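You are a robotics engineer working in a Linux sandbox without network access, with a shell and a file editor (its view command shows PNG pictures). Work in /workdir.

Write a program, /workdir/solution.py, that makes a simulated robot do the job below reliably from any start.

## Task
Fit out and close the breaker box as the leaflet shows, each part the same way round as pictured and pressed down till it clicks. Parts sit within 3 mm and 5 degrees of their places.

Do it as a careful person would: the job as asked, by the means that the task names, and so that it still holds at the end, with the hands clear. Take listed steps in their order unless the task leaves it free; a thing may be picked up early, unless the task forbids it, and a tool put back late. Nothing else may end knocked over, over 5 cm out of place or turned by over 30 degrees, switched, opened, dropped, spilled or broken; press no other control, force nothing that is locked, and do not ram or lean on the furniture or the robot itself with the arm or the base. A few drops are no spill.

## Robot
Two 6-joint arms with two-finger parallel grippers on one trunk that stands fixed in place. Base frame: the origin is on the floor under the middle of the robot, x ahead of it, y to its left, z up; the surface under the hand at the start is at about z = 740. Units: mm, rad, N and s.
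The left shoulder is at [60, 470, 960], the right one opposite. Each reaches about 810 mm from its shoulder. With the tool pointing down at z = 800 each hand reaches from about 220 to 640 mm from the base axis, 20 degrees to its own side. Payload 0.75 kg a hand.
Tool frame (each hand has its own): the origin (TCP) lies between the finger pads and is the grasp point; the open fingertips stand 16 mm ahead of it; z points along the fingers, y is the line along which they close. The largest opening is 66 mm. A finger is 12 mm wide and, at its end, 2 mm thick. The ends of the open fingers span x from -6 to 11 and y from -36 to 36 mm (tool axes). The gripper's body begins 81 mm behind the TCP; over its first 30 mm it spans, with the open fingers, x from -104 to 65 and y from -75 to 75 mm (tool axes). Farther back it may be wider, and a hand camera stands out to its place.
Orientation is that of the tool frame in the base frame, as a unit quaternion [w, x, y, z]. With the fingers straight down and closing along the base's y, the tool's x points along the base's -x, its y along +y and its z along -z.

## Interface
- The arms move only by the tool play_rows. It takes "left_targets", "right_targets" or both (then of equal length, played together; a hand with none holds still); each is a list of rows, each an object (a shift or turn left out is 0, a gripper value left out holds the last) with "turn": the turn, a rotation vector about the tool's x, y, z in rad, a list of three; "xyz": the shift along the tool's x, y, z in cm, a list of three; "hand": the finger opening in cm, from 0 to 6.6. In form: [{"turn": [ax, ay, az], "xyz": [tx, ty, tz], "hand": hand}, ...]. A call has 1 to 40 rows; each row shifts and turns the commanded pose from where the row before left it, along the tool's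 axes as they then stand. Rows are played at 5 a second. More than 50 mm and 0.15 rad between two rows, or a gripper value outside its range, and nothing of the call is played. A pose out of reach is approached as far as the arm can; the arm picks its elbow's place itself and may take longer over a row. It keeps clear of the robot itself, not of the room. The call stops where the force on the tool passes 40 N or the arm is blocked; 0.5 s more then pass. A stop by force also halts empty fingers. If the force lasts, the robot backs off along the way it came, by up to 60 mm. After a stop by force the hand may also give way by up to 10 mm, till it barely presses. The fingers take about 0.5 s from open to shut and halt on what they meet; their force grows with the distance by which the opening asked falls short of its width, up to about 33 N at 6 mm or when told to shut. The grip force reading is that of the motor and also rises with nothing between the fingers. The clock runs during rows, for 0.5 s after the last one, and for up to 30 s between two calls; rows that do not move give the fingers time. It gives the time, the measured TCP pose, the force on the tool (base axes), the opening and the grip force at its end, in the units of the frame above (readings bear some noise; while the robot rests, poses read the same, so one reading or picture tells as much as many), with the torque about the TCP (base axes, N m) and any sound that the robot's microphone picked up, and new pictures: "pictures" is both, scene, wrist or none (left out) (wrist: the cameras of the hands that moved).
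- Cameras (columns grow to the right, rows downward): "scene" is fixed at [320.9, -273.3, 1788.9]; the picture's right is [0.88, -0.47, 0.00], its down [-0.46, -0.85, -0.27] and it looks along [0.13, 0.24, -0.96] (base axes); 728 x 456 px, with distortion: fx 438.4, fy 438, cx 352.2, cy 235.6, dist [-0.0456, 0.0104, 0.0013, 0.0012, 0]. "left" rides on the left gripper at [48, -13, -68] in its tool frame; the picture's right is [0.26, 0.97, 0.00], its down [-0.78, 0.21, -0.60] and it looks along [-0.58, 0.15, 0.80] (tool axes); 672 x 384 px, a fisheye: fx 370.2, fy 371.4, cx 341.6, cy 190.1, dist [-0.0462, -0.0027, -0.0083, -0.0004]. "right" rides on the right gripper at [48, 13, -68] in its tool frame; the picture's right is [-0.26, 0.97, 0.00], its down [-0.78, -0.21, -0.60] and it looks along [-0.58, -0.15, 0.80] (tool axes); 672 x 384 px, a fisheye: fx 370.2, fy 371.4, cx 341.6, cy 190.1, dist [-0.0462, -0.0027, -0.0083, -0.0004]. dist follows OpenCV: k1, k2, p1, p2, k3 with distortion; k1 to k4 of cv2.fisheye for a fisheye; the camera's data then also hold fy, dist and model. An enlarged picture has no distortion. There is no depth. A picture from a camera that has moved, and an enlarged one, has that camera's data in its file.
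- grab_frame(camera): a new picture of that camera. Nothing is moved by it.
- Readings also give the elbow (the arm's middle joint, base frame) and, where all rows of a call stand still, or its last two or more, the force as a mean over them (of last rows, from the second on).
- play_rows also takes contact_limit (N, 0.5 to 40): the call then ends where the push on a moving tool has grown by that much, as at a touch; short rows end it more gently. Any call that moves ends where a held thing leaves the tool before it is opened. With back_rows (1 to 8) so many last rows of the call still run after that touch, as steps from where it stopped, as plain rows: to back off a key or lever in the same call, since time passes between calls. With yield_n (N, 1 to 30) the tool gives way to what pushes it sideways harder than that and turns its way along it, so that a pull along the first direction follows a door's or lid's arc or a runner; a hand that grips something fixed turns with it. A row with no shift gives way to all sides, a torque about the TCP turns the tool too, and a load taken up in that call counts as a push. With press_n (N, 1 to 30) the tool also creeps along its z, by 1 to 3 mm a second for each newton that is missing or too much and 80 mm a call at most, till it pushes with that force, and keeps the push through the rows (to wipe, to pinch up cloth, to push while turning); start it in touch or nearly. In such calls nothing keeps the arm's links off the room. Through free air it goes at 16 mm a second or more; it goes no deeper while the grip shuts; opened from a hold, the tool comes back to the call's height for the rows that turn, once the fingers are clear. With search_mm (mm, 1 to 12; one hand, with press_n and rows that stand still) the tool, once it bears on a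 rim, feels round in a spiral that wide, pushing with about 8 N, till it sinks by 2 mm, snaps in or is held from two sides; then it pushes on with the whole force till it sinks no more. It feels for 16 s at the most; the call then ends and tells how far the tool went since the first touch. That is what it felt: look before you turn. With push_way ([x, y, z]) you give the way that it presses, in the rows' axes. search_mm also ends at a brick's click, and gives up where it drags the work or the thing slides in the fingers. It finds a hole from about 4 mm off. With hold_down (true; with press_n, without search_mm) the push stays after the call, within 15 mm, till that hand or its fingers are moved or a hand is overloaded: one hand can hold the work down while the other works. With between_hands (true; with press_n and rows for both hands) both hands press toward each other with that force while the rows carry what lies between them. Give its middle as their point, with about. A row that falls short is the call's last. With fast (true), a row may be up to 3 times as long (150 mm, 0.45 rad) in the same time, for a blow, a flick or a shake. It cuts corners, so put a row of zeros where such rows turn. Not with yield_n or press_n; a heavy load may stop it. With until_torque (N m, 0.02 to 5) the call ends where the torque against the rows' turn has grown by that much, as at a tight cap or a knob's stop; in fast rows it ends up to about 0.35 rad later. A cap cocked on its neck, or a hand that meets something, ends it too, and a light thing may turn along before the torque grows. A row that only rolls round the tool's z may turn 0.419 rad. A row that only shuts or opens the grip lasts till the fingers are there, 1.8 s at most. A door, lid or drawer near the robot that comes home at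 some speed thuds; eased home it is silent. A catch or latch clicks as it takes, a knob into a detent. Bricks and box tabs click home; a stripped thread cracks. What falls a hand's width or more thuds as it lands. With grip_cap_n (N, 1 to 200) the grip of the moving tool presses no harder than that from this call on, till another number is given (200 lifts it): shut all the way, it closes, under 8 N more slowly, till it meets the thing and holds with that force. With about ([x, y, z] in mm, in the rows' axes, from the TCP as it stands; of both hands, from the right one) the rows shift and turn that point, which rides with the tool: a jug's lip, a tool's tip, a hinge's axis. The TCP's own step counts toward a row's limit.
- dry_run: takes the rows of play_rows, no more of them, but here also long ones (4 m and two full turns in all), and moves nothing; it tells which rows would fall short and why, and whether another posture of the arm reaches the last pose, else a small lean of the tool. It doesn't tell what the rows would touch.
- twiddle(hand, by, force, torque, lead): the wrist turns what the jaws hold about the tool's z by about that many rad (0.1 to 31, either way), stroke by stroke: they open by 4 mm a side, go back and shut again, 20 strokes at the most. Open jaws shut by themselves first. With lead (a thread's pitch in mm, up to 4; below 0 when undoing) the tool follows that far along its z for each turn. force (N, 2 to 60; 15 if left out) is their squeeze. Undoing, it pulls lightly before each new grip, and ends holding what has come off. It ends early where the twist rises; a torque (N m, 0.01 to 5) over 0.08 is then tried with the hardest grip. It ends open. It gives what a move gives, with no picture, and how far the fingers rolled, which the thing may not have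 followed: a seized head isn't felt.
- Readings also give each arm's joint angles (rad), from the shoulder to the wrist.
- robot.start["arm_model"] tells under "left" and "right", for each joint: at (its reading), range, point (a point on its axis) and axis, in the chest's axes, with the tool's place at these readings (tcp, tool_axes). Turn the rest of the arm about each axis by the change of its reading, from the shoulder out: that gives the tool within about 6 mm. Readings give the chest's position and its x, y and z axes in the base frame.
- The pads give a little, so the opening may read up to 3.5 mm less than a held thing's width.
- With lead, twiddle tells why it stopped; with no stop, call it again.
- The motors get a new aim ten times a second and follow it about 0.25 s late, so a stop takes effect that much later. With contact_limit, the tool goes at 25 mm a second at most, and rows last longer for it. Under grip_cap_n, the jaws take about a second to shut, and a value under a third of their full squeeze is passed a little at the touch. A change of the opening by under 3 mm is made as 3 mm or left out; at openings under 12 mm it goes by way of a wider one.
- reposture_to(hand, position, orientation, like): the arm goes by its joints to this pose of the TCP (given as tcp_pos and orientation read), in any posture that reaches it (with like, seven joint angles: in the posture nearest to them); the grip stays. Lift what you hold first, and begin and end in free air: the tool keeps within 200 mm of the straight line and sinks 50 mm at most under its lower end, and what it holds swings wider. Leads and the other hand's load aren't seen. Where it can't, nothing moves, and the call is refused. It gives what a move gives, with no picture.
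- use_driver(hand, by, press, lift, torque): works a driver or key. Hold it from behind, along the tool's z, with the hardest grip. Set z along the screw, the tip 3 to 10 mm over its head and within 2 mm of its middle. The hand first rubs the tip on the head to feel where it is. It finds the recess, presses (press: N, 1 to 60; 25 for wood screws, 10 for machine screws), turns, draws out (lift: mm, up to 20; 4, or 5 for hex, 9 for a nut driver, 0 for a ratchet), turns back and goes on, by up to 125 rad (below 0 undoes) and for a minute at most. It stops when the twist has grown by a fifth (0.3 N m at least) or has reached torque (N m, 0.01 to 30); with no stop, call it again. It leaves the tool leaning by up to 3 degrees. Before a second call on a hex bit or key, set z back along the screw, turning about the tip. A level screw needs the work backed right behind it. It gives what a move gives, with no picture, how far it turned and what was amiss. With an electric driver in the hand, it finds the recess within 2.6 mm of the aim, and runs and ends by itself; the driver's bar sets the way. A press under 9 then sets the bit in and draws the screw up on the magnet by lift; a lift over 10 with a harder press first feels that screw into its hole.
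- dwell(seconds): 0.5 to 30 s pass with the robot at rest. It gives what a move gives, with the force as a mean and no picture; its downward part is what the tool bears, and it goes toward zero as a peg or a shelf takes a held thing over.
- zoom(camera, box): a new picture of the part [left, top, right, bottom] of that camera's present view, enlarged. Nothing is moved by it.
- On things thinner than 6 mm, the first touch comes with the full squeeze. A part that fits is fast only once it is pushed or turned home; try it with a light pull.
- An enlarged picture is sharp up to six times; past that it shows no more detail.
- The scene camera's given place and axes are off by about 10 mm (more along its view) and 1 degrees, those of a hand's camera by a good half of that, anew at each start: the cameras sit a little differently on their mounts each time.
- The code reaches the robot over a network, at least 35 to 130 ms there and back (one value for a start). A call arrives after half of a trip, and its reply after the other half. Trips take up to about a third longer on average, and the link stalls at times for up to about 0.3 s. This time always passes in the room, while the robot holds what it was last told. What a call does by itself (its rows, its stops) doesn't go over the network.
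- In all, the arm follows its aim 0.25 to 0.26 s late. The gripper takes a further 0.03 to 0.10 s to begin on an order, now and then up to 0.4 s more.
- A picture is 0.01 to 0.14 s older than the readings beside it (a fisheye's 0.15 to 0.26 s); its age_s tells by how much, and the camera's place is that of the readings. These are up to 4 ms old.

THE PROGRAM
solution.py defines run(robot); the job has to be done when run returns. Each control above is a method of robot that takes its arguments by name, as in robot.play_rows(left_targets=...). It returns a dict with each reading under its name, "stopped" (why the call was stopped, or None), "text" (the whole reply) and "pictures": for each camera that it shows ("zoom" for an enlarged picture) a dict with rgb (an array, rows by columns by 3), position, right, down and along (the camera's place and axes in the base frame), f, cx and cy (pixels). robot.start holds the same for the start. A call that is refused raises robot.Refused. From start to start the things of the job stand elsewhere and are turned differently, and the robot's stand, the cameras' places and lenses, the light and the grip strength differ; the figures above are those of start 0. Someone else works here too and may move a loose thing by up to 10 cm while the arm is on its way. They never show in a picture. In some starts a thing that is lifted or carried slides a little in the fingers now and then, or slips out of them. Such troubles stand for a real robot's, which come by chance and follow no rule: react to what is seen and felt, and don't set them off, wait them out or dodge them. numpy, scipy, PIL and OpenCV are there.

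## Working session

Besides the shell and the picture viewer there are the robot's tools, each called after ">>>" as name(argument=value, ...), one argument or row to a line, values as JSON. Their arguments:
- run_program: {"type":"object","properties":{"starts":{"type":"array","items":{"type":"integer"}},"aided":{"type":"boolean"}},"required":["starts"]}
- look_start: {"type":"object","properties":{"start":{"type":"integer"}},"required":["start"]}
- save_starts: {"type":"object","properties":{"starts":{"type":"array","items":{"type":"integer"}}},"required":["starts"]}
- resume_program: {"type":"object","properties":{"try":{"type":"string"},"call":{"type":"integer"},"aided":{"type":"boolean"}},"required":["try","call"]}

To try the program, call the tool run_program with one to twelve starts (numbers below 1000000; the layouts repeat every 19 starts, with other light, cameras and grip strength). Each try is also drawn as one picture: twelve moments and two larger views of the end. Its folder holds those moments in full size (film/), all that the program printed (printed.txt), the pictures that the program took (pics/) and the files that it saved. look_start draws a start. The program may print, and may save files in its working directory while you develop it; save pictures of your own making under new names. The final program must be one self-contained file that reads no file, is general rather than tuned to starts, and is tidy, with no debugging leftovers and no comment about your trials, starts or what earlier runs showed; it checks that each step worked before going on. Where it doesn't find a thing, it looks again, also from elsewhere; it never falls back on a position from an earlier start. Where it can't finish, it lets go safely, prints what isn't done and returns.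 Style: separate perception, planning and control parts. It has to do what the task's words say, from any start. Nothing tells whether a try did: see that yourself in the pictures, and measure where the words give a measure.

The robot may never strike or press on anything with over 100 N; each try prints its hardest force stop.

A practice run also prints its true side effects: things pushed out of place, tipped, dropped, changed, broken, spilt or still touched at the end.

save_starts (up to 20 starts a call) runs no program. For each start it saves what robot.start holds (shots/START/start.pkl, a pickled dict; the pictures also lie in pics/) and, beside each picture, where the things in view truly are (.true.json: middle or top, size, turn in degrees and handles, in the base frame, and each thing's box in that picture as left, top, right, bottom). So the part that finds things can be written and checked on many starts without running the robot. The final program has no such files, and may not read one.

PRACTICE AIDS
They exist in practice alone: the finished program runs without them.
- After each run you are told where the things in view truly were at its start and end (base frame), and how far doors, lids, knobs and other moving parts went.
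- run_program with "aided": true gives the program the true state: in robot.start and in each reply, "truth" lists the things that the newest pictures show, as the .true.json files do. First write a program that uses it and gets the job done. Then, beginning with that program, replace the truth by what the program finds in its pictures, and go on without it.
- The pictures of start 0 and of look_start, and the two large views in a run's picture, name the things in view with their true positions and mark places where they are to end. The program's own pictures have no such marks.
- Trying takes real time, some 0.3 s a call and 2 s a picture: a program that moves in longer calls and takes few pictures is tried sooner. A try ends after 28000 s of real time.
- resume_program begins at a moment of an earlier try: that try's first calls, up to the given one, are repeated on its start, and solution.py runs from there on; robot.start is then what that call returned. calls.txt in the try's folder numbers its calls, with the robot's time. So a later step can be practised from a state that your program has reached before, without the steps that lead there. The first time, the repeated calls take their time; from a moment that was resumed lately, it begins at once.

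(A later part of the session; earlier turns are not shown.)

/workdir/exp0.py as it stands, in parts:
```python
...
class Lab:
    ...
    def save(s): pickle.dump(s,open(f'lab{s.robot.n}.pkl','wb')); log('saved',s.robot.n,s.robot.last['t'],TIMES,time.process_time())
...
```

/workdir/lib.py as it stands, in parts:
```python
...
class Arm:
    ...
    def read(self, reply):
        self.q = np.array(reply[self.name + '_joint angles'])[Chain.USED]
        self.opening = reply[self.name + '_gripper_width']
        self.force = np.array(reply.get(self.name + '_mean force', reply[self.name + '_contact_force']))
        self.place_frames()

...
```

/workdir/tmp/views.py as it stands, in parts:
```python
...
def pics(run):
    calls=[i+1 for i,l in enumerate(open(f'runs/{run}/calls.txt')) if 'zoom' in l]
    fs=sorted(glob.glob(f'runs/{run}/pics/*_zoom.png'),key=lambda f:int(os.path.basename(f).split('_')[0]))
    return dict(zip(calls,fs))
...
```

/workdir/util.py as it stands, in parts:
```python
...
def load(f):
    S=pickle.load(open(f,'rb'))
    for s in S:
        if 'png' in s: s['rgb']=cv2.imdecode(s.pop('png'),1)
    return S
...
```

>>> run_program(
  starts=[321,322,323,324,325,327,328,329,330,331],
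)

```text
start 321: the program ran to its end; ended at 1513 s after 985 calls; force stops 0; side effects: none; picture: runs/068_start321/film.png
truly, at the start (base frame, mm): neutral bar middle [369.0, -163.0, 750.0], turned -83.0 degrees; earth bar middle [480.0, -230.0, 763.0], turned -90.0 degrees; cable entry middle [365.0, -98.0, 751.0], turned -164.0 degrees; cable entry middle [418.0, -180.0, 757.0], turned -90.0 degrees; red-lever main switch middle [669.0, 374.0, 766.0], turned 50.0 degrees; blue-lever safety switch middle [722.0, 274.0, 763.0], turned 0.0 degrees; orange-lever breaker middle [475.0, 350.0, 783.0], turned -90.0 degrees; black-lever breaker middle [475.0, 450.0, 783.0], turned -90.0 degrees; black-lever breaker middle [475.0, 300.0, 783.0], turned -90.0 degrees; green-lever breaker middle [475.0, 400.0, 783.0], turned -90.0 degrees; green-lever breaker middle [475.0, 250.0, 783.0], turned -90.0 degrees; comb busbar middle [428.0, 70.0, 763.0], turned -90.0 degrees; front cover middle [610.0, -210.0, 778.0], turned -90.0 degrees; blanking plate middle [418.0, -255.0, 754.0], turned -90.0 degrees; blanking plate middle [424.0, -349.0, 750.0], turned 85.0 degrees; breaker box board middle [540.0, 70.0, 748.0], turned -90.0 degrees
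truly, at the end (base frame, mm): neutral bar middle [655.0, 117.0, 766.0], turned -90.0 degrees; earth bar middle [655.0, 21.0, 766.0], turned 91.0 degrees; cable entry middle [520.0, 9.0, 763.0], turned 90.0 degrees; cable entry middle [520.0, 129.0, 763.0], turned -91.0 degrees; red-lever main switch middle [597.0, 150.0, 790.0], turned -90.0 degrees; blue-lever safety switch middle [597.0, 114.0, 790.0], turned -90.0 degrees; orange-lever breaker middle [597.0, 87.0, 790.0], turned -90.0 degrees; black-lever breaker middle [597.0, 51.0, 790.0], turned -91.0 degrees; black-lever breaker middle [597.0, 69.0, 789.0], turned -90.0 degrees; green-lever breaker middle [597.0, 15.0, 790.0], turned -90.0 degrees; green-lever breaker middle [597.0, 33.0, 790.0], turned -90.0 degrees; comb busbar middle [561.0, 60.0, 799.0], turned -90.0 degrees; front cover middle [597.0, 69.0, 802.0], turned -90.0 degrees; blanking plate middle [597.0, -3.0, 820.0], turned 90.0 degrees; blanking plate middle [597.0, -21.0, 820.0], turned -91.0 degrees; brown carton left bottom flap middle [433.0, -825.0, 748.0], turned to 0.0 degrees (shut 90.0, open 0.0)
truly, parts that move: brown carton left bottom flap turns from 90 (shut) to 0 (open) degrees: 0 at the start, 0 to 0 on the way, 0 at the end
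The breaker box is fitted out and closed.

start 322: the program ran to its end; ended at 1912 s after 1260 calls; force stops 2, the hardest at 40 N; side effects: none; picture: runs/068_start322/film.png
truly, at the start (base frame, mm): neutral bar middle [430.0, -185.0, 763.0], turned -90.0 degrees; earth bar middle [430.0, -280.0, 763.0], turned -90.0 degrees; cable entry middle [379.0, -141.0, 755.0], turned 128.0 degrees; cable entry middle [316.0, -141.0, 752.0], turned -36.0 degrees; red-lever main switch middle [588.0, 307.0, 766.0], turned -94.0 degrees; blue-lever safety switch middle [565.0, 235.0, 783.0], turned -90.0 degrees; orange-lever breaker middle [425.0, 300.0, 783.0], turned -90.0 degrees; black-lever breaker middle [425.0, 400.0, 783.0], turned -90.0 degrees; black-lever breaker middle [425.0, 250.0, 783.0], turned -90.0 degrees; green-lever breaker middle [425.0, 350.0, 783.0], turned -90.0 degrees; green-lever breaker middle [425.0, 200.0, 783.0], turned -90.0 degrees; comb busbar middle [378.0, 20.0, 763.0], turned -90.0 degrees; front cover middle [560.0, -260.0, 778.0], turned -90.0 degrees; blanking plate middle [368.0, -305.0, 754.0], turned -90.0 degrees; blanking plate middle [396.0, -392.0, 754.0], turned 20.0 degrees; breaker box board middle [490.0, 20.0, 748.0], turned -90.0 degrees
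truly, at the end (base frame, mm): neutral bar middle [604.0, 67.0, 766.0], turned -90.0 degrees; earth bar middle [604.0, -29.0, 766.0], turned -91.0 degrees; cable entry middle [470.0, -41.0, 763.0], turned -90.0 degrees; cable entry middle [470.0, 79.0, 763.0], turned 90.0 degrees; red-lever main switch middle [546.0, 100.0, 790.0], turned -90.0 degrees; blue-lever safety switch middle [546.0, 64.0, 790.0], turned -90.0 degrees; orange-lever breaker middle [546.0, 37.0, 790.0], turned -90.0 degrees; black-lever breaker middle [546.0, 1.0, 790.0], turned -90.0 degrees; black-lever breaker middle [546.0, 19.0, 790.0], turned -90.0 degrees; green-lever breaker middle [546.0, -35.0, 790.0], turned -90.0 degrees; green-lever breaker middle [546.0, -17.0, 790.0], turned -90.0 degrees; comb busbar middle [511.0, 10.0, 799.0], turned -90.0 degrees; front cover middle [546.0, 19.0, 802.0], turned -90.0 degrees; blanking plate middle [546.0, -53.0, 820.0], turned 90.0 degrees; blanking plate middle [546.0, -71.0, 820.0], turned -90.0 degrees; brown carton left bottom flap middle [383.0, -875.0, 748.0], turned to 0.0 degrees (shut 90.0, open 0.0)
truly, parts that move: brown carton left bottom flap turns from 90 (shut) to 0 (open) degrees: 0 at the start, 0 to 0 on the way, 0 at the end
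Setback: the cable entry is not where it was
Setback: the left arm was stopped: stopped in row 6 (left hand): the held thing left the tool; the commanded pose is now the measured one
Setback: the right arm was stopped: stopped in row 1 (right hand): the held thing left the tool; the commanded pose is now the measured one
The breaker box is fitted out and closed.

start 323: the program ran to its end; ended at 1644 s after 1142 calls; force stops 0; side effects: none; picture: runs/068_start323/film.png
truly, at the start (base frame, mm): neutral bar middle [430.0, -235.0, 763.0], turned -90.0 degrees; earth bar middle [430.0, -330.0, 763.0], turned -90.0 degrees; cable entry middle [353.0, -189.0, 755.0], turned -87.0 degrees; cable entry middle [368.0, -280.0, 757.0], turned -90.0 degrees; red-lever main switch middle [662.0, 293.0, 764.0], turned 0.0 degrees; blue-lever safety switch middle [642.0, 190.0, 766.0], turned 5.0 degrees; orange-lever breaker middle [425.0, 250.0, 783.0], turned -90.0 degrees; black-lever breaker middle [425.0, 350.0, 783.0], turned -90.0 degrees; black-lever breaker middle [425.0, 200.0, 783.0], turned -90.0 degrees; green-lever breaker middle [425.0, 300.0, 783.0], turned -90.0 degrees; green-lever breaker middle [425.0, 150.0, 783.0], turned -90.0 degrees; comb busbar middle [389.0, -89.0, 755.0], turned 6.0 degrees; front cover middle [560.0, -310.0, 778.0], turned -90.0 degrees; blanking plate middle [434.0, -187.0, 754.0], turned 91.0 degrees; blanking plate middle [368.0, -405.0, 754.0], turned -90.0 degrees; breaker box board middle [490.0, -30.0, 748.0], turned -90.0 degrees
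truly, at the end (base frame, mm): neutral bar middle [603.0, 19.0, 766.0], turned -90.0 degrees; earth bar middle [604.0, -77.0, 766.0], turned 90.0 degrees; cable entry middle [469.0, -90.0, 763.0], turned 90.0 degrees; cable entry middle [469.0, 30.0, 763.0], turned -90.0 degrees; red-lever main switch middle [545.0, 51.0, 789.0], turned -91.0 degrees; blue-lever safety switch middle [545.0, 15.0, 789.0], turned -91.0 degrees; orange-lever breaker middle [545.0, -12.0, 790.0], turned -90.0 degrees; black-lever breaker middle [546.0, -48.0, 790.0], turned -91.0 degrees; black-lever breaker middle [545.0, -30.0, 790.0], turned -90.0 degrees; green-lever breaker middle [546.0, -84.0, 790.0], turned -91.0 degrees; green-lever breaker middle [546.0, -66.0, 790.0], turned -91.0 degrees; comb busbar middle [510.0, -39.0, 799.0], turned -90.0 degrees; front cover middle [545.0, -30.0, 802.0], turned -90.0 degrees; blanking plate middle [546.0, -120.0, 820.0], turned 90.0 degrees; blanking plate middle [546.0, -102.0, 820.0], turned 90.0 degrees; brown carton left bottom flap middle [383.0, -925.0, 748.0], turned to 0.0 degrees (shut 90.0, open 0.0)
truly, parts that move: brown carton left bottom flap turns from 90 (shut) to 0 (open) degrees: 0 at the start, 0 to 0 on the way, 0 at the end
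The breaker box is fitted out and closed.

start 324: the program ran to its end; ended at 1612 s after 1054 calls; force stops 1, the hardest at 40 N; side effects: none; picture: runs/068_start324/film.png
truly, at the start (base frame, mm): neutral bar middle [480.0, -185.0, 763.0], turned -90.0 degrees; earth bar middle [480.0, -280.0, 763.0], turned -90.0 degrees; cable entry middle [418.0, -165.0, 757.0], turned -90.0 degrees; cable entry middle [375.0, -41.0, 753.0], turned -163.0 degrees; red-lever main switch middle [615.0, 365.0, 783.0], turned -90.0 degrees; blue-lever safety switch middle [667.0, 286.0, 766.0], turned 29.0 degrees; orange-lever breaker middle [475.0, 300.0, 783.0], turned -90.0 degrees; black-lever breaker middle [475.0, 400.0, 783.0], turned -90.0 degrees; black-lever breaker middle [475.0, 250.0, 783.0], turned -90.0 degrees; green-lever breaker middle [475.0, 350.0, 783.0], turned -90.0 degrees; green-lever breaker middle [475.0, 200.0, 783.0], turned -90.0 degrees; comb busbar middle [428.0, 20.0, 763.0], turned -90.0 degrees; front cover middle [610.0, -260.0, 778.0], turned -90.0 degrees; blanking plate middle [367.0, -291.0, 746.0], turned 173.0 degrees; blanking plate middle [401.0, -365.0, 754.0], turned 41.0 degrees; breaker box board middle [540.0, 20.0, 748.0], turned -90.0 degrees
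truly, at the end (base frame, mm): neutral bar middle [654.0, 67.0, 766.0], turned -90.0 degrees; earth bar middle [654.0, -29.0, 766.0], turned -90.0 degrees; cable entry middle [520.0, 79.0, 763.0], turned -90.0 degrees; cable entry middle [520.0, -41.0, 763.0], turned 90.0 degrees; red-lever main switch middle [596.0, 100.0, 790.0], turned -90.0 degrees; blue-lever safety switch middle [596.0, 64.0, 790.0], turned -90.0 degrees; orange-lever breaker middle [596.0, 37.0, 790.0], turned -90.0 degrees; black-lever breaker middle [596.0, 1.0, 790.0], turned -90.0 degrees; black-lever breaker middle [596.0, 19.0, 790.0], turned -90.0 degrees; green-lever breaker middle [596.0, -35.0, 790.0], turned -90.0 degrees; green-lever breaker middle [596.0, -17.0, 790.0], turned -90.0 degrees; comb busbar middle [561.0, 10.0, 799.0], turned -90.0 degrees; front cover middle [596.0, 19.0, 802.0], turned -90.0 degrees; blanking plate middle [596.0, -71.0, 820.0], turned -90.0 degrees; blanking plate middle [596.0, -53.0, 820.0], turned -90.0 degrees; brown carton left bottom flap middle [433.0, -875.0, 748.0], turned to 0.0 degrees (shut 90.0, open 0.0)
truly, parts that move: brown carton left bottom flap turns from 90 (shut) to 0 (open) degrees: 0 at the start, 0 to 0 on the way, 0 at the end
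The breaker box is fitted out and closed.

start 325: the program ran to its end; ended at 1419 s after 961 calls; force stops 0; side effects: none; picture: runs/068_start325/film.png
truly, at the start (base frame, mm): neutral bar middle [331.0, -188.0, 754.0], turned -26.0 degrees; earth bar middle [380.0, -330.0, 763.0], turned -90.0 degrees; cable entry middle [343.0, -301.0, 755.0], turned 138.0 degrees; cable entry middle [286.0, -302.0, 755.0], turned 13.0 degrees; red-lever main switch middle [515.0, 315.0, 783.0], turned -90.0 degrees; blue-lever safety switch middle [612.0, 195.0, 764.0], turned 0.0 degrees; orange-lever breaker middle [375.0, 250.0, 783.0], turned -90.0 degrees; black-lever breaker middle [375.0, 350.0, 783.0], turned -90.0 degrees; black-lever breaker middle [375.0, 200.0, 783.0], turned -90.0 degrees; green-lever breaker middle [375.0, 300.0, 783.0], turned -90.0 degrees; green-lever breaker middle [375.0, 150.0, 783.0], turned -90.0 degrees; comb busbar middle [329.0, -30.0, 763.0], turned -90.0 degrees; front cover middle [510.0, -310.0, 778.0], turned -90.0 degrees; blanking plate middle [318.0, -355.0, 754.0], turned -90.0 degrees; blanking plate middle [349.0, -422.0, 754.0], turned -172.0 degrees; breaker box board middle [440.0, -30.0, 748.0], turned -90.0 degrees
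truly, at the end (base frame, mm): neutral bar middle [553.0, 18.0, 766.0], turned 90.0 degrees; earth bar middle [553.0, -78.0, 766.0], turned 90.0 degrees; cable entry middle [418.0, -89.0, 763.0], turned -90.0 degrees; cable entry middle [419.0, 31.0, 763.0], turned 89.0 degrees; red-lever main switch middle [496.0, 51.0, 790.0], turned -91.0 degrees; blue-lever safety switch middle [495.0, 15.0, 790.0], turned -91.0 degrees; orange-lever breaker middle [495.0, -12.0, 790.0], turned -90.0 degrees; black-lever breaker middle [495.0, -48.0, 790.0], turned -90.0 degrees; black-lever breaker middle [495.0, -30.0, 790.0], turned -91.0 degrees; green-lever breaker middle [495.0, -84.0, 790.0], turned -91.0 degrees; green-lever breaker middle [495.0, -66.0, 790.0], turned -90.0 degrees; comb busbar middle [459.0, -39.0, 799.0], turned -90.0 degrees; front cover middle [495.0, -30.0, 802.0], turned -90.0 degrees; blanking plate middle [494.0, -120.0, 820.0], turned 90.0 degrees; blanking plate middle [495.0, -102.0, 820.0], turned 90.0 degrees; blue work t-shirt middle [472.0, 563.0, 787.0], its own corners (two of the hem, then the upper outer ends) [[464.0, 658.0, 747.0], [491.0, 553.0, 746.0], [343.0, 643.0, 756.0], [532.0, 633.0, 745.0]], the middle of its top edge [440.0, 452.0, 748.0], 12% lying open
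Setback: the left arm was stopped: stopped in row 5 (left hand): the held thing left the tool; the commanded pose is now the measured one
The breaker box is fitted out and closed.

start 327: the program ran to its end; ended at 1131 s after 771 calls; force stops 0; side effects: none; picture: runs/068_start327/film.png
truly, at the start (base frame, mm): neutral bar middle [380.0, -135.0, 763.0], turned -90.0 degrees; earth bar middle [380.0, -230.0, 763.0], turned -90.0 degrees; cable entry middle [318.0, -115.0, 757.0], turned -90.0 degrees; cable entry middle [318.0, -180.0, 757.0], turned -90.0 degrees; red-lever main switch middle [589.0, 411.0, 766.0], turned -14.0 degrees; blue-lever safety switch middle [580.0, 299.0, 766.0], turned 47.0 degrees; orange-lever breaker middle [375.0, 350.0, 783.0], turned -90.0 degrees; black-lever breaker middle [375.0, 450.0, 783.0], turned -90.0 degrees; black-lever breaker middle [375.0, 300.0, 783.0], turned -90.0 degrees; green-lever breaker middle [375.0, 400.0, 783.0], turned -90.0 degrees; green-lever breaker middle [375.0, 250.0, 783.0], turned -90.0 degrees; comb busbar middle [328.0, 70.0, 763.0], turned -90.0 degrees; front cover middle [567.0, -268.0, 776.0], turned -95.0 degrees; blanking plate middle [318.0, -255.0, 754.0], turned -90.0 degrees; blanking plate middle [289.0, -330.0, 754.0], turned -15.0 degrees; breaker box board middle [440.0, 70.0, 748.0], turned -90.0 degrees
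truly, at the end (base frame, mm): neutral bar middle [553.0, 118.0, 766.0], turned -90.0 degrees; earth bar middle [553.0, 22.0, 766.0], turned 90.0 degrees; cable entry middle [418.0, 130.0, 763.0], turned -90.0 degrees; cable entry middle [418.0, 10.0, 763.0], turned 90.0 degrees; red-lever main switch middle [495.0, 151.0, 790.0], turned -90.0 degrees; blue-lever safety switch middle [495.0, 115.0, 790.0], turned -90.0 degrees; orange-lever breaker middle [495.0, 88.0, 790.0], turned -90.0 degrees; black-lever breaker middle [495.0, 52.0, 790.0], turned -90.0 degrees; black-lever breaker middle [495.0, 70.0, 790.0], turned -90.0 degrees; green-lever breaker middle [495.0, 16.0, 790.0], turned -90.0 degrees; green-lever breaker middle [495.0, 34.0, 790.0], turned -90.0 degrees; comb busbar middle [459.0, 61.0, 799.0], turned -90.0 degrees; front cover middle [495.0, 70.0, 802.0], turned -90.0 degrees; blanking plate middle [494.0, -20.0, 820.0], turned 89.0 degrees; blanking plate middle [495.0, -2.0, 820.0], turned -91.0 degrees; brown carton left bottom flap middle [333.0, -825.0, 748.0], turned to 0.0 degrees (shut 90.0, open 0.0)
truly, parts that move: brown carton left bottom flap turns from 90 (shut) to 0 (open) degrees: 0 at the start, 0 to 0 on the way, 0 at the end
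The breaker box is fitted out and closed.

start 328: the program ran to its end; ended at 1674 s after 1087 calls; force stops 1, the hardest at 40 N; side effects: none; picture: runs/068_start328/film.png
truly, at the start (base frame, mm): neutral bar middle [480.0, -185.0, 763.0], turned -90.0 degrees; earth bar middle [491.0, -258.0, 754.0], turned -167.0 degrees; cable entry middle [418.0, -165.0, 757.0], turned -90.0 degrees; cable entry middle [368.0, -146.0, 752.0], turned 56.0 degrees; red-lever main switch middle [615.0, 365.0, 783.0], turned -90.0 degrees; blue-lever safety switch middle [712.0, 250.0, 764.0], turned 5.0 degrees; orange-lever breaker middle [475.0, 300.0, 783.0], turned -90.0 degrees; black-lever breaker middle [475.0, 400.0, 783.0], turned -90.0 degrees; black-lever breaker middle [475.0, 250.0, 783.0], turned -90.0 degrees; green-lever breaker middle [475.0, 350.0, 783.0], turned -90.0 degrees; green-lever breaker middle [475.0, 200.0, 783.0], turned -90.0 degrees; comb busbar middle [428.0, 20.0, 763.0], turned -90.0 degrees; front cover middle [610.0, -260.0, 778.0], turned -90.0 degrees; blanking plate middle [418.0, -305.0, 754.0], turned -90.0 degrees; blanking plate middle [369.0, -374.0, 751.0], turned 58.0 degrees; breaker box board middle [540.0, 20.0, 748.0], turned -90.0 degrees
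truly, at the end (base frame, mm): earth bar middle [655.0, -29.0, 766.0], turned 90.0 degrees; cable entry middle [520.0, 79.0, 763.0], turned -90.0 degrees; cable entry middle [520.0, -41.0, 763.0], turned -90.0 degrees; red-lever main switch middle [597.0, 100.0, 790.0], turned -89.0 degrees; blue-lever safety switch middle [597.0, 64.0, 790.0], turned -89.0 degrees; orange-lever breaker middle [597.0, 37.0, 790.0], turned -89.0 degrees; black-lever breaker middle [597.0, 1.0, 790.0], turned -90.0 degrees; black-lever breaker middle [597.0, 19.0, 790.0], turned -90.0 degrees; green-lever breaker middle [597.0, -35.0, 790.0], turned -91.0 degrees; green-lever breaker middle [597.0, -17.0, 790.0], turned -90.0 degrees; comb busbar middle [561.0, 10.0, 799.0], turned -90.0 degrees; front cover middle [597.0, 19.0, 802.0], turned -90.0 degrees; blanking plate middle [596.0, -53.0, 820.0], turned 90.0 degrees; blanking plate middle [596.0, -71.0, 820.0], turned -90.0 degrees; brown carton left bottom flap middle [433.0, -875.0, 748.0], turned to 0.0 degrees (shut 90.0, open 0.0); brown carton front bottom flap middle [429.0, -910.0, 742.0], turned to 0.0 degrees (shut 90.0, open 0.0)
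truly, parts that move: brown carton left bottom flap turns from 90 (shut) to 0 (open) degrees: 0 at the start, 0 to 0 on the way, 0 at the end; brown carton front bottom flap turns from 90 (shut) to 0 (open) degrees: 0 at the start, 0 to 0 on the way, 0 at the end
Setback: the left arm was stopped: stopped in row 5 (left hand): the held thing left the tool; the commanded pose is now the measured one
The breaker box is fitted out and closed.

start 329: the program ran to its end; ended at 1104 s after 761 calls; force stops 0; side effects: none; picture: runs/068_start329/film.png
truly, at the start (base frame, mm): neutral bar middle [380.0, -135.0, 763.0], turned -90.0 degrees; earth bar middle [380.0, -230.0, 763.0], turned -90.0 degrees; cable entry middle [318.0, -115.0, 757.0], turned -90.0 degrees; cable entry middle [318.0, -180.0, 757.0], turned -90.0 degrees; red-lever main switch middle [515.0, 415.0, 783.0], turned -90.0 degrees; blue-lever safety switch middle [578.0, 324.0, 766.0], turned -8.0 degrees; orange-lever breaker middle [375.0, 350.0, 783.0], turned -90.0 degrees; black-lever breaker middle [375.0, 450.0, 783.0], turned -90.0 degrees; black-lever breaker middle [375.0, 300.0, 783.0], turned -90.0 degrees; green-lever breaker middle [375.0, 400.0, 783.0], turned -90.0 degrees; green-lever breaker middle [375.0, 250.0, 783.0], turned -90.0 degrees; comb busbar middle [328.0, 70.0, 763.0], turned -90.0 degrees; front cover middle [510.0, -210.0, 778.0], turned -90.0 degrees; blanking plate middle [318.0, -255.0, 754.0], turned -90.0 degrees; blanking plate middle [306.0, -337.0, 754.0], turned -123.0 degrees; breaker box board middle [440.0, 70.0, 748.0], turned -90.0 degrees
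truly, at the end (base frame, mm): neutral bar middle [552.0, 119.0, 766.0], turned -90.0 degrees; earth bar middle [553.0, 23.0, 766.0], turned 91.0 degrees; cable entry middle [418.0, 131.0, 763.0], turned -90.0 degrees; cable entry middle [418.0, 11.0, 763.0], turned 90.0 degrees; red-lever main switch middle [494.0, 152.0, 790.0], turned -90.0 degrees; blue-lever safety switch middle [494.0, 116.0, 789.0], turned -90.0 degrees; orange-lever breaker middle [494.0, 89.0, 790.0], turned -90.0 degrees; black-lever breaker middle [495.0, 53.0, 790.0], turned -90.0 degrees; black-lever breaker middle [495.0, 71.0, 790.0], turned -90.0 degrees; green-lever breaker middle [495.0, 17.0, 790.0], turned -90.0 degrees; green-lever breaker middle [495.0, 35.0, 790.0], turned -90.0 degrees; comb busbar middle [459.0, 62.0, 799.0], turned -90.0 degrees; front cover middle [495.0, 71.0, 802.0], turned -90.0 degrees; blanking plate middle [495.0, -1.0, 820.0], turned 90.0 degrees; blanking plate middle [495.0, -19.0, 820.0], turned 91.0 degrees; brown carton left bottom flap middle [333.0, -825.0, 748.0], turned to 0.0 degrees (shut 90.0, open 0.0)
truly, parts that move: brown carton left bottom flap turns from 90 (shut) to 0 (open) degrees: 0 at the start, 0 to 0 on the way, 0 at the end
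Setback: the cable entry is not where it was
The breaker box is fitted out and closed.

start 330: the program ran to its end; ended at 1207 s after 872 calls; force stops 0; side effects: none; picture: runs/068_start330/film.png
truly, at the start (base frame, mm): neutral bar middle [380.0, -285.0, 763.0], turned -90.0 degrees; earth bar middle [380.0, -380.0, 763.0], turned -90.0 degrees; cable entry middle [318.0, -265.0, 757.0], turned -90.0 degrees; cable entry middle [318.0, -330.0, 757.0], turned -90.0 degrees; red-lever main switch middle [542.0, 244.0, 786.0], turned -32.0 degrees; blue-lever safety switch middle [583.0, 130.0, 766.0], turned 35.0 degrees; orange-lever breaker middle [375.0, 200.0, 783.0], turned -90.0 degrees; black-lever breaker middle [375.0, 300.0, 783.0], turned -90.0 degrees; black-lever breaker middle [375.0, 150.0, 783.0], turned -90.0 degrees; green-lever breaker middle [375.0, 250.0, 783.0], turned -90.0 degrees; green-lever breaker middle [375.0, 100.0, 783.0], turned -90.0 degrees; comb busbar middle [329.0, -80.0, 763.0], turned -90.0 degrees; front cover middle [510.0, -360.0, 778.0], turned -90.0 degrees; blanking plate middle [318.0, -405.0, 754.0], turned -90.0 degrees; blanking plate middle [342.0, -496.0, 752.0], turned -61.0 degrees; breaker box base middle [495.0, -80.0, 767.0], turned -90.0 degrees
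truly, at the end (base frame, mm): neutral bar middle [553.0, -33.0, 766.0], turned 90.0 degrees; earth bar middle [553.0, -129.0, 766.0], turned 90.0 degrees; cable entry middle [418.0, -21.0, 763.0], turned 90.0 degrees; cable entry middle [418.0, -141.0, 763.0], turned -90.0 degrees; red-lever main switch middle [495.0, 0.0, 790.0], turned -91.0 degrees; blue-lever safety switch middle [495.0, -36.0, 790.0], turned -90.0 degrees; orange-lever breaker middle [495.0, -63.0, 790.0], turned -91.0 degrees; black-lever breaker middle [495.0, -99.0, 790.0], turned -90.0 degrees; black-lever breaker middle [495.0, -81.0, 790.0], turned -91.0 degrees; green-lever breaker middle [495.0, -135.0, 790.0], turned -90.0 degrees; green-lever breaker middle [495.0, -117.0, 790.0], turned -90.0 degrees; comb busbar middle [459.0, -90.0, 799.0], turned -90.0 degrees; front cover middle [495.0, -81.0, 802.0], turned -90.0 degrees; blanking plate middle [495.0, -153.0, 820.0], turned 89.0 degrees; blanking plate middle [495.0, -171.0, 820.0], turned 90.0 degrees; red tape gun middle [454.0, -781.0, 769.0], turned 10.0 degrees
Setback: the right arm was stopped: stopped in row 5 (right hand): the held thing left the tool; the commanded pose is now the measured one
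Setback: the blanking plate does not go home
The breaker box is fitted out and closed.

start 331: the program ran to its end; ended at 1986 s after 1341 calls; force stops 0; side effects: none; picture: runs/068_start331/film.png
truly, at the start (base frame, mm): neutral bar middle [480.0, -135.0, 763.0], turned -90.0 degrees; earth bar middle [480.0, -230.0, 763.0], turned -90.0 degrees; cable entry middle [393.0, -86.0, 755.0], turned 0.0 degrees; cable entry middle [364.0, -27.0, 750.0], turned -66.0 degrees; red-lever main switch middle [686.0, 355.0, 766.0], turned -38.0 degrees; blue-lever safety switch middle [709.0, 270.0, 764.0], turned 0.0 degrees; orange-lever breaker middle [475.0, 350.0, 783.0], turned -90.0 degrees; black-lever breaker middle [475.0, 450.0, 783.0], turned -90.0 degrees; black-lever breaker middle [475.0, 300.0, 783.0], turned -90.0 degrees; green-lever breaker middle [475.0, 400.0, 783.0], turned -90.0 degrees; green-lever breaker middle [475.0, 250.0, 783.0], turned -90.0 degrees; comb busbar middle [428.0, 70.0, 763.0], turned -90.0 degrees; front cover middle [610.0, -210.0, 778.0], turned -90.0 degrees; blanking plate middle [418.0, -255.0, 754.0], turned -90.0 degrees; blanking plate middle [400.0, -361.0, 749.0], turned 91.0 degrees; breaker box board middle [540.0, 70.0, 748.0], turned -90.0 degrees
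truly, at the end (base frame, mm): neutral bar middle [654.0, 117.0, 766.0], turned -90.0 degrees; earth bar middle [654.0, 21.0, 766.0], turned -89.0 degrees; cable entry middle [520.0, 129.0, 763.0], turned 90.0 degrees; cable entry middle [520.0, 9.0, 763.0], turned 90.0 degrees; red-lever main switch middle [596.0, 150.0, 790.0], turned -90.0 degrees; blue-lever safety switch middle [596.0, 114.0, 790.0], turned -90.0 degrees; orange-lever breaker middle [596.0, 87.0, 789.0], turned -90.0 degrees; black-lever breaker middle [596.0, 51.0, 790.0], turned -90.0 degrees; black-lever breaker middle [596.0, 69.0, 790.0], turned -90.0 degrees; green-lever breaker middle [596.0, 15.0, 790.0], turned -90.0 degrees; green-lever breaker middle [596.0, 33.0, 790.0], turned -90.0 degrees; comb busbar middle [561.0, 60.0, 799.0], turned -90.0 degrees; front cover middle [596.0, 69.0, 802.0], turned -90.0 degrees; blanking plate middle [596.0, -3.0, 820.0], turned 90.0 degrees; blanking plate middle [596.0, -21.0, 820.0], turned -90.0 degrees; brown carton left bottom flap middle [433.0, -825.0, 748.0], turned to 0.0 degrees (shut 90.0, open 0.0)
truly, parts that move: brown carton left bottom flap turns from 90 (shut) to 0 (open) degrees: 0 at the start, 0 to 0 on the way, 0 at the end
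Setback: the cable entry does not go home
Setback: the blanking plate does not go home
The breaker box is fitted out and closed.
```

View /workdir/runs/068_start328/film.png

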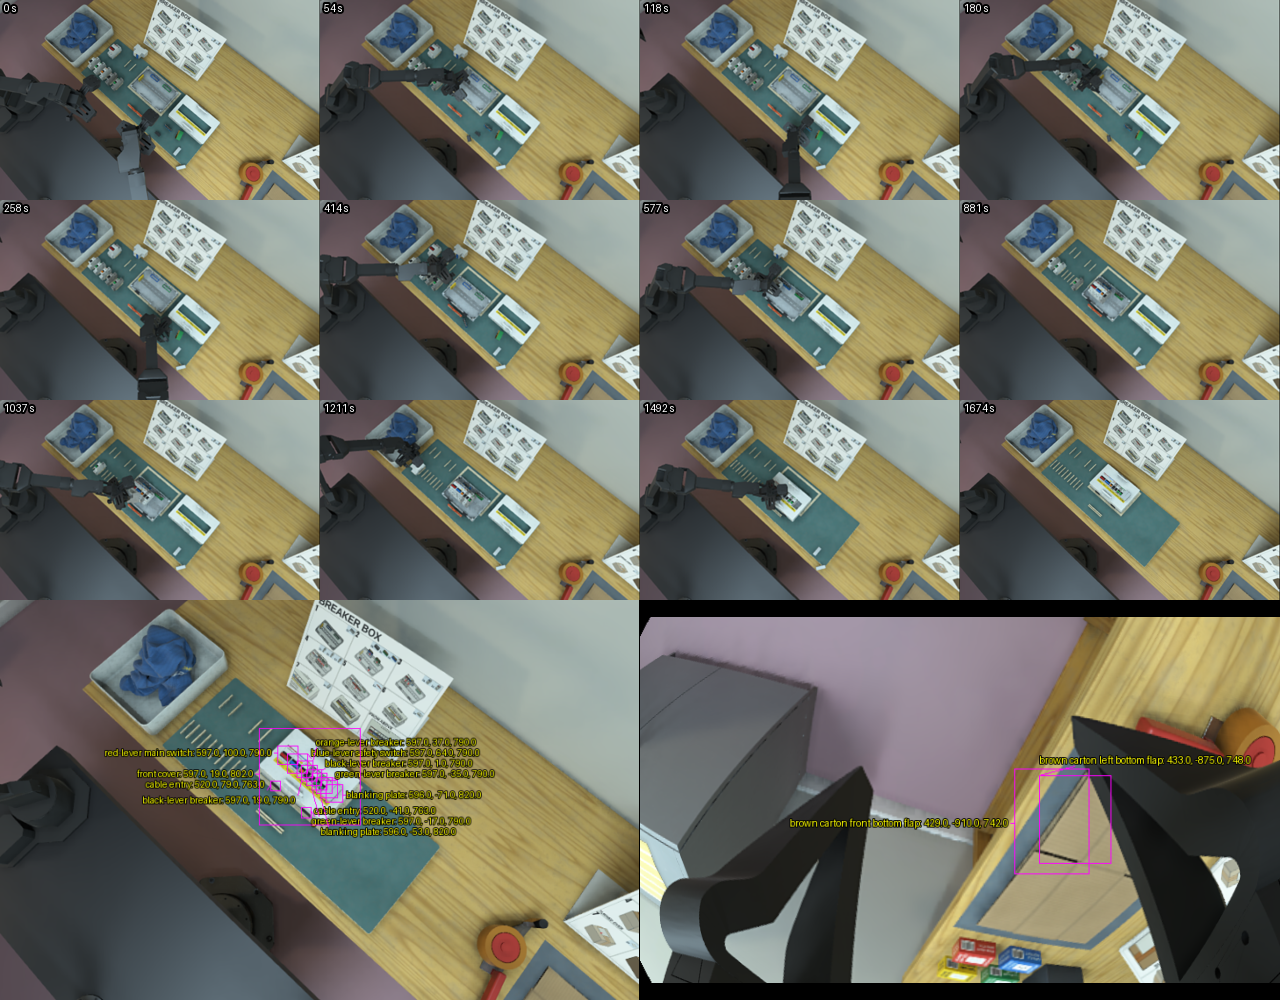

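```bash
cd /workdir; ls runs/068_start328/film; cmp solution.py bak/final067.py && echo same; grep -n "#" solution.py | grep -v "=====" | cut -c1-190
```

```text
00_0s.png
01_54s.png
02_118s.png
03_180s.png
04_258s.png
05_414s.png
06_577s.png
07_881s.png
08_1037s.png
09_1211s.png
10_1492s.png
11_1674s.png
same
21:# Geometry
106:# Models
148:STANDS = [(-65, 180 + 50 * i, 10) for i in range(5)] + [(75, 215, 19), (75, 345, 19)]  # x, y, half gap
215:TIP = np.array([2.7, 0, 14])  # where the fingers pinch, in the tool's frame
397:# The leaflet: each part, in the order of fitting, with its place in the base.
406:# Where a part is lined up before it enters its seat, and where a fingertip may press on it.
414:# Where a part is aimed, try by try.  One in the row clicks only right against its neighbour.
421:# Kinematics
554:# Perception: fitting models to pictures
557:# Each material's hue as (log red/green, log blue/green), its scatter in hue and in saturation,
558:# and the range of its log brightness.
567:GLARE = 0  # the code of an overexposed pixel
896:# Perception: finding parts
1144:        self.fit = 0          # how well it fitted the views in which it was found
1145:        self.gripped = None   # its pose in the hand when it was taken
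1146:        self.missed = []      # grasps that have failed
1147:        self.refusals = 0     # how often it has gone into its seat without a click
1148:        self.tries = 0        # how often it has been offered to its seat
1149:        self.fast = False     # whether a pull has shown that it had clicked
1150:        self.margin = 0.02    # for the busbar: by how much this way round has fitted the views better than the other,
1151:        self.reversal = BUSBAR_WAYS[1]  # and the move that leads from this way to the other
1242:    if shape is BUSBAR and part.local[2, 2] < 0.7:  # Aslant on one face, it looks much as it does flat on the other.
1266:# Perception: the whole scene
1272:    AREA = np.array([[-230, -540], [310, 500]])       # what the scene camera is asked to show
1273:    WORKSPACE = np.array([[-230, -540], [310, 452]])  # beyond this the hands keep high, whatever it shows
1332:        for axis, count in ((Y, 4), (X, 2), (Y, 4)):  # One rail passes for another, so the fit is begun in many places.
1473:        for seat in self.seats(part, 14):  # There it may reach into things, which no relief allows for.
1494:        if any(map(self.missing, BREAKERS)):  # One that has fallen may have toppled the others.
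1615:# Planning
1618:LONGEST_REACH = 586  # from shoulder to wrist
1706:    MARGINS = ((0.8, 0.7, np.inf), (3, 2, 1.5), (6, 3, 0.4))  # sideways, downward, cost if not kept
1918:STATIONS = [drawn_out(distance) for distance in (0, 40, 70, 110, 145)]  # at none can a cable entry catch on the rails
2064:# Control: one arm
2082:    GIVE = np.array([4.0, 3.0, 4.0, 20.0, 15.0, 30.0]) / 1000  # rad per N m
2084:    SAG = np.array([[0, -66, -29, -150, -80, 0], [0, -16, -30, -150, -70, 0]]) / 1000  # rad per m of lever
2086:    DEEPEST = 12  # how far a press can take the tool beyond its goal without anything giving way
2326:# Control: handling things
2397:        if self.scene.missing(shape):  # It is nowhere else, so the places in doubt get another chance.
2482:        except Stopped:  # The robot may take the parting for a slip.
2567:            if circled:  # A part stays where it clicks, and the busbar needs a row without gaps.
2588:        # Nothing guides the first plate down: it is lowered a little off its neighbour and then slid up to it.
2598:            may_stay = went_in and shape is not PLATE  # A plate that is left loose may fall into the box.
2607:            if went_in and shape is ENTRY or shape is PLATE:  # A plate may have rolled in the fingers unseen.
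2660:# The job
2667:    SNUG = (2.5, 0.9)  # mm and degrees by which the base may be off in its nest
2672:        self.open_lines = dict.fromkeys(LEAFLET)  # each with the station at which it is to be done
2674:        self.troubles = (Setback, robot.Refused, ValueError, IndexError, cv2.error)  # the last three: a useless picture
2732:            self.take_stock()  # It may be the board that has slid.
2767:            # A cable entry looks the same upside down, and only the missing click gives that away.
```

```bash
cd /workdir && python3 - <<'E'
exec(open('tmp/views.py').read())
run='068_start328'; P=pics(run); T={i+1:float(l.split()[1]) for i,l in enumerate(open(f'runs/{run}/calls.txt'))}
S=[(k,T[k],round(json.load(open(P[k][:-3]+'json'))['f'])) for k in sorted(P) if json.load(open(P[k][:-3]+'json'))['position'][2]>1500 and 1200<T[k]<1480]
print(S)
ks=[k for k,t,f in S if 1200<f<2000][-3:]
Image.fromarray(np.vstack([np.array(Image.open(P[k]).convert('RGB').resize((728,600))) for k in ks])).save('tmp/m.png'); print(ks)
E
```

```text
[(778, 1200.2, 2480), (779, 1200.5, 569), (780, 1200.6, 1183), (878, 1346.3, 569), (879, 1346.4, 1183), (916, 1402.9, 569), (917, 1403.0, 1190)]Traceback (most recent call last):
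  File "<stdin>", line 6, in <module>
    return _nx.concatenate(arrs, 0, dtype=dtype, casting=casting)
           ~~~~~~~~~~~~~~~^^^^^^^^^^^^^^^^^^^^^^^^^^^^^^^^^^^^^^^
ValueError: need at least one array to concatenate
```

View /workdir/tmp/m.png

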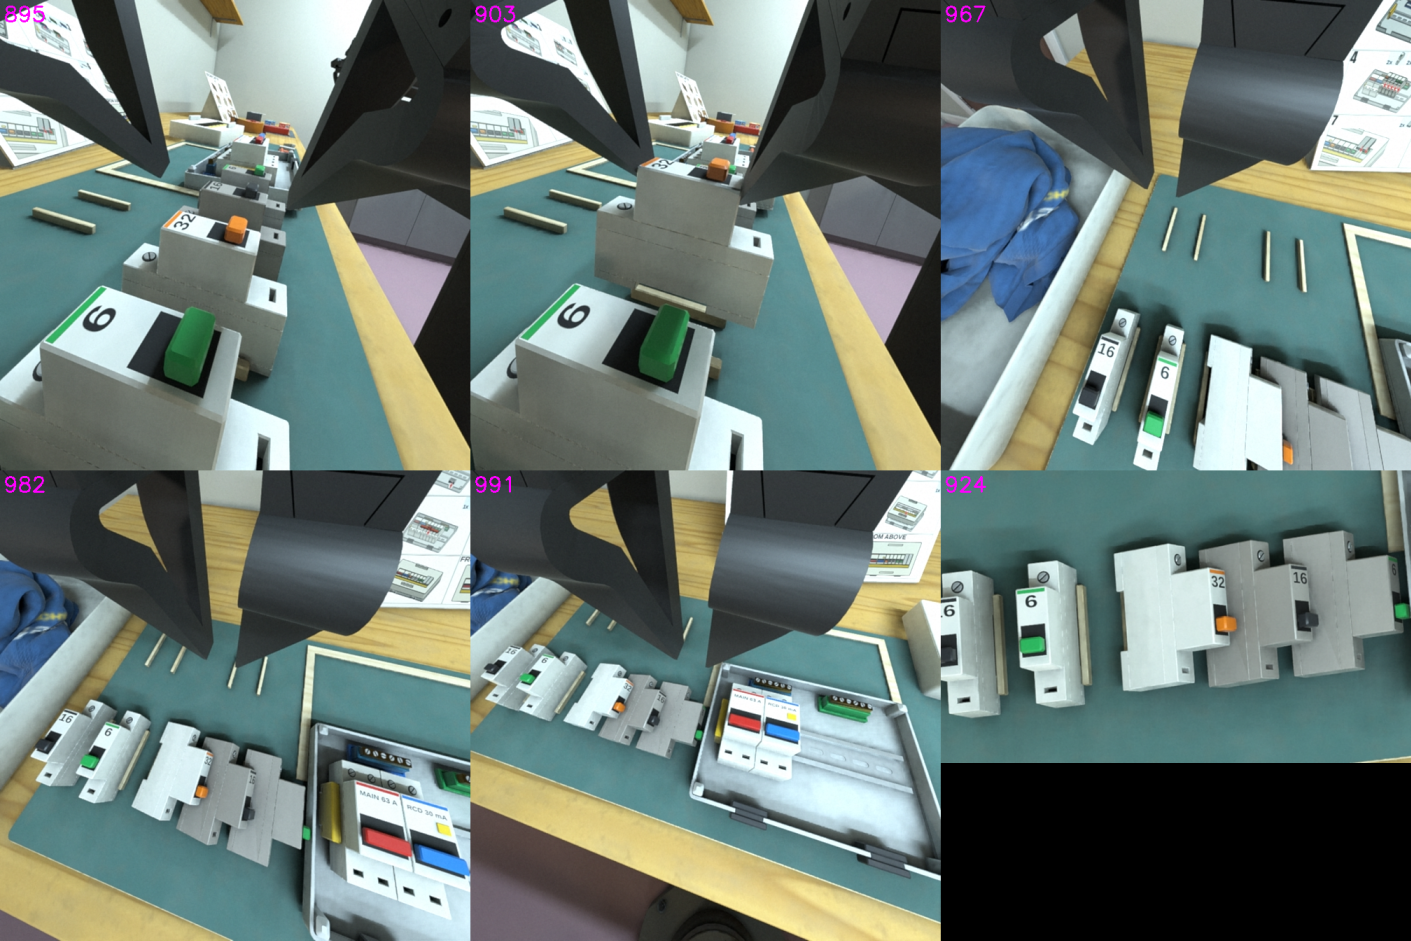

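```bash
cd /workdir && python3 - <<'E'
exec(open('tmp/views.py').read())
P=pics('068_start328'); im=Image.open(P[917]).convert('RGB'); im.resize((im.width*3//2,im.height*3//2)).save('tmp/c328.png'); print(P[917],im.size)
E
```

```text
runs/068_start328/pics/973_zoom.png (728, 453)
```

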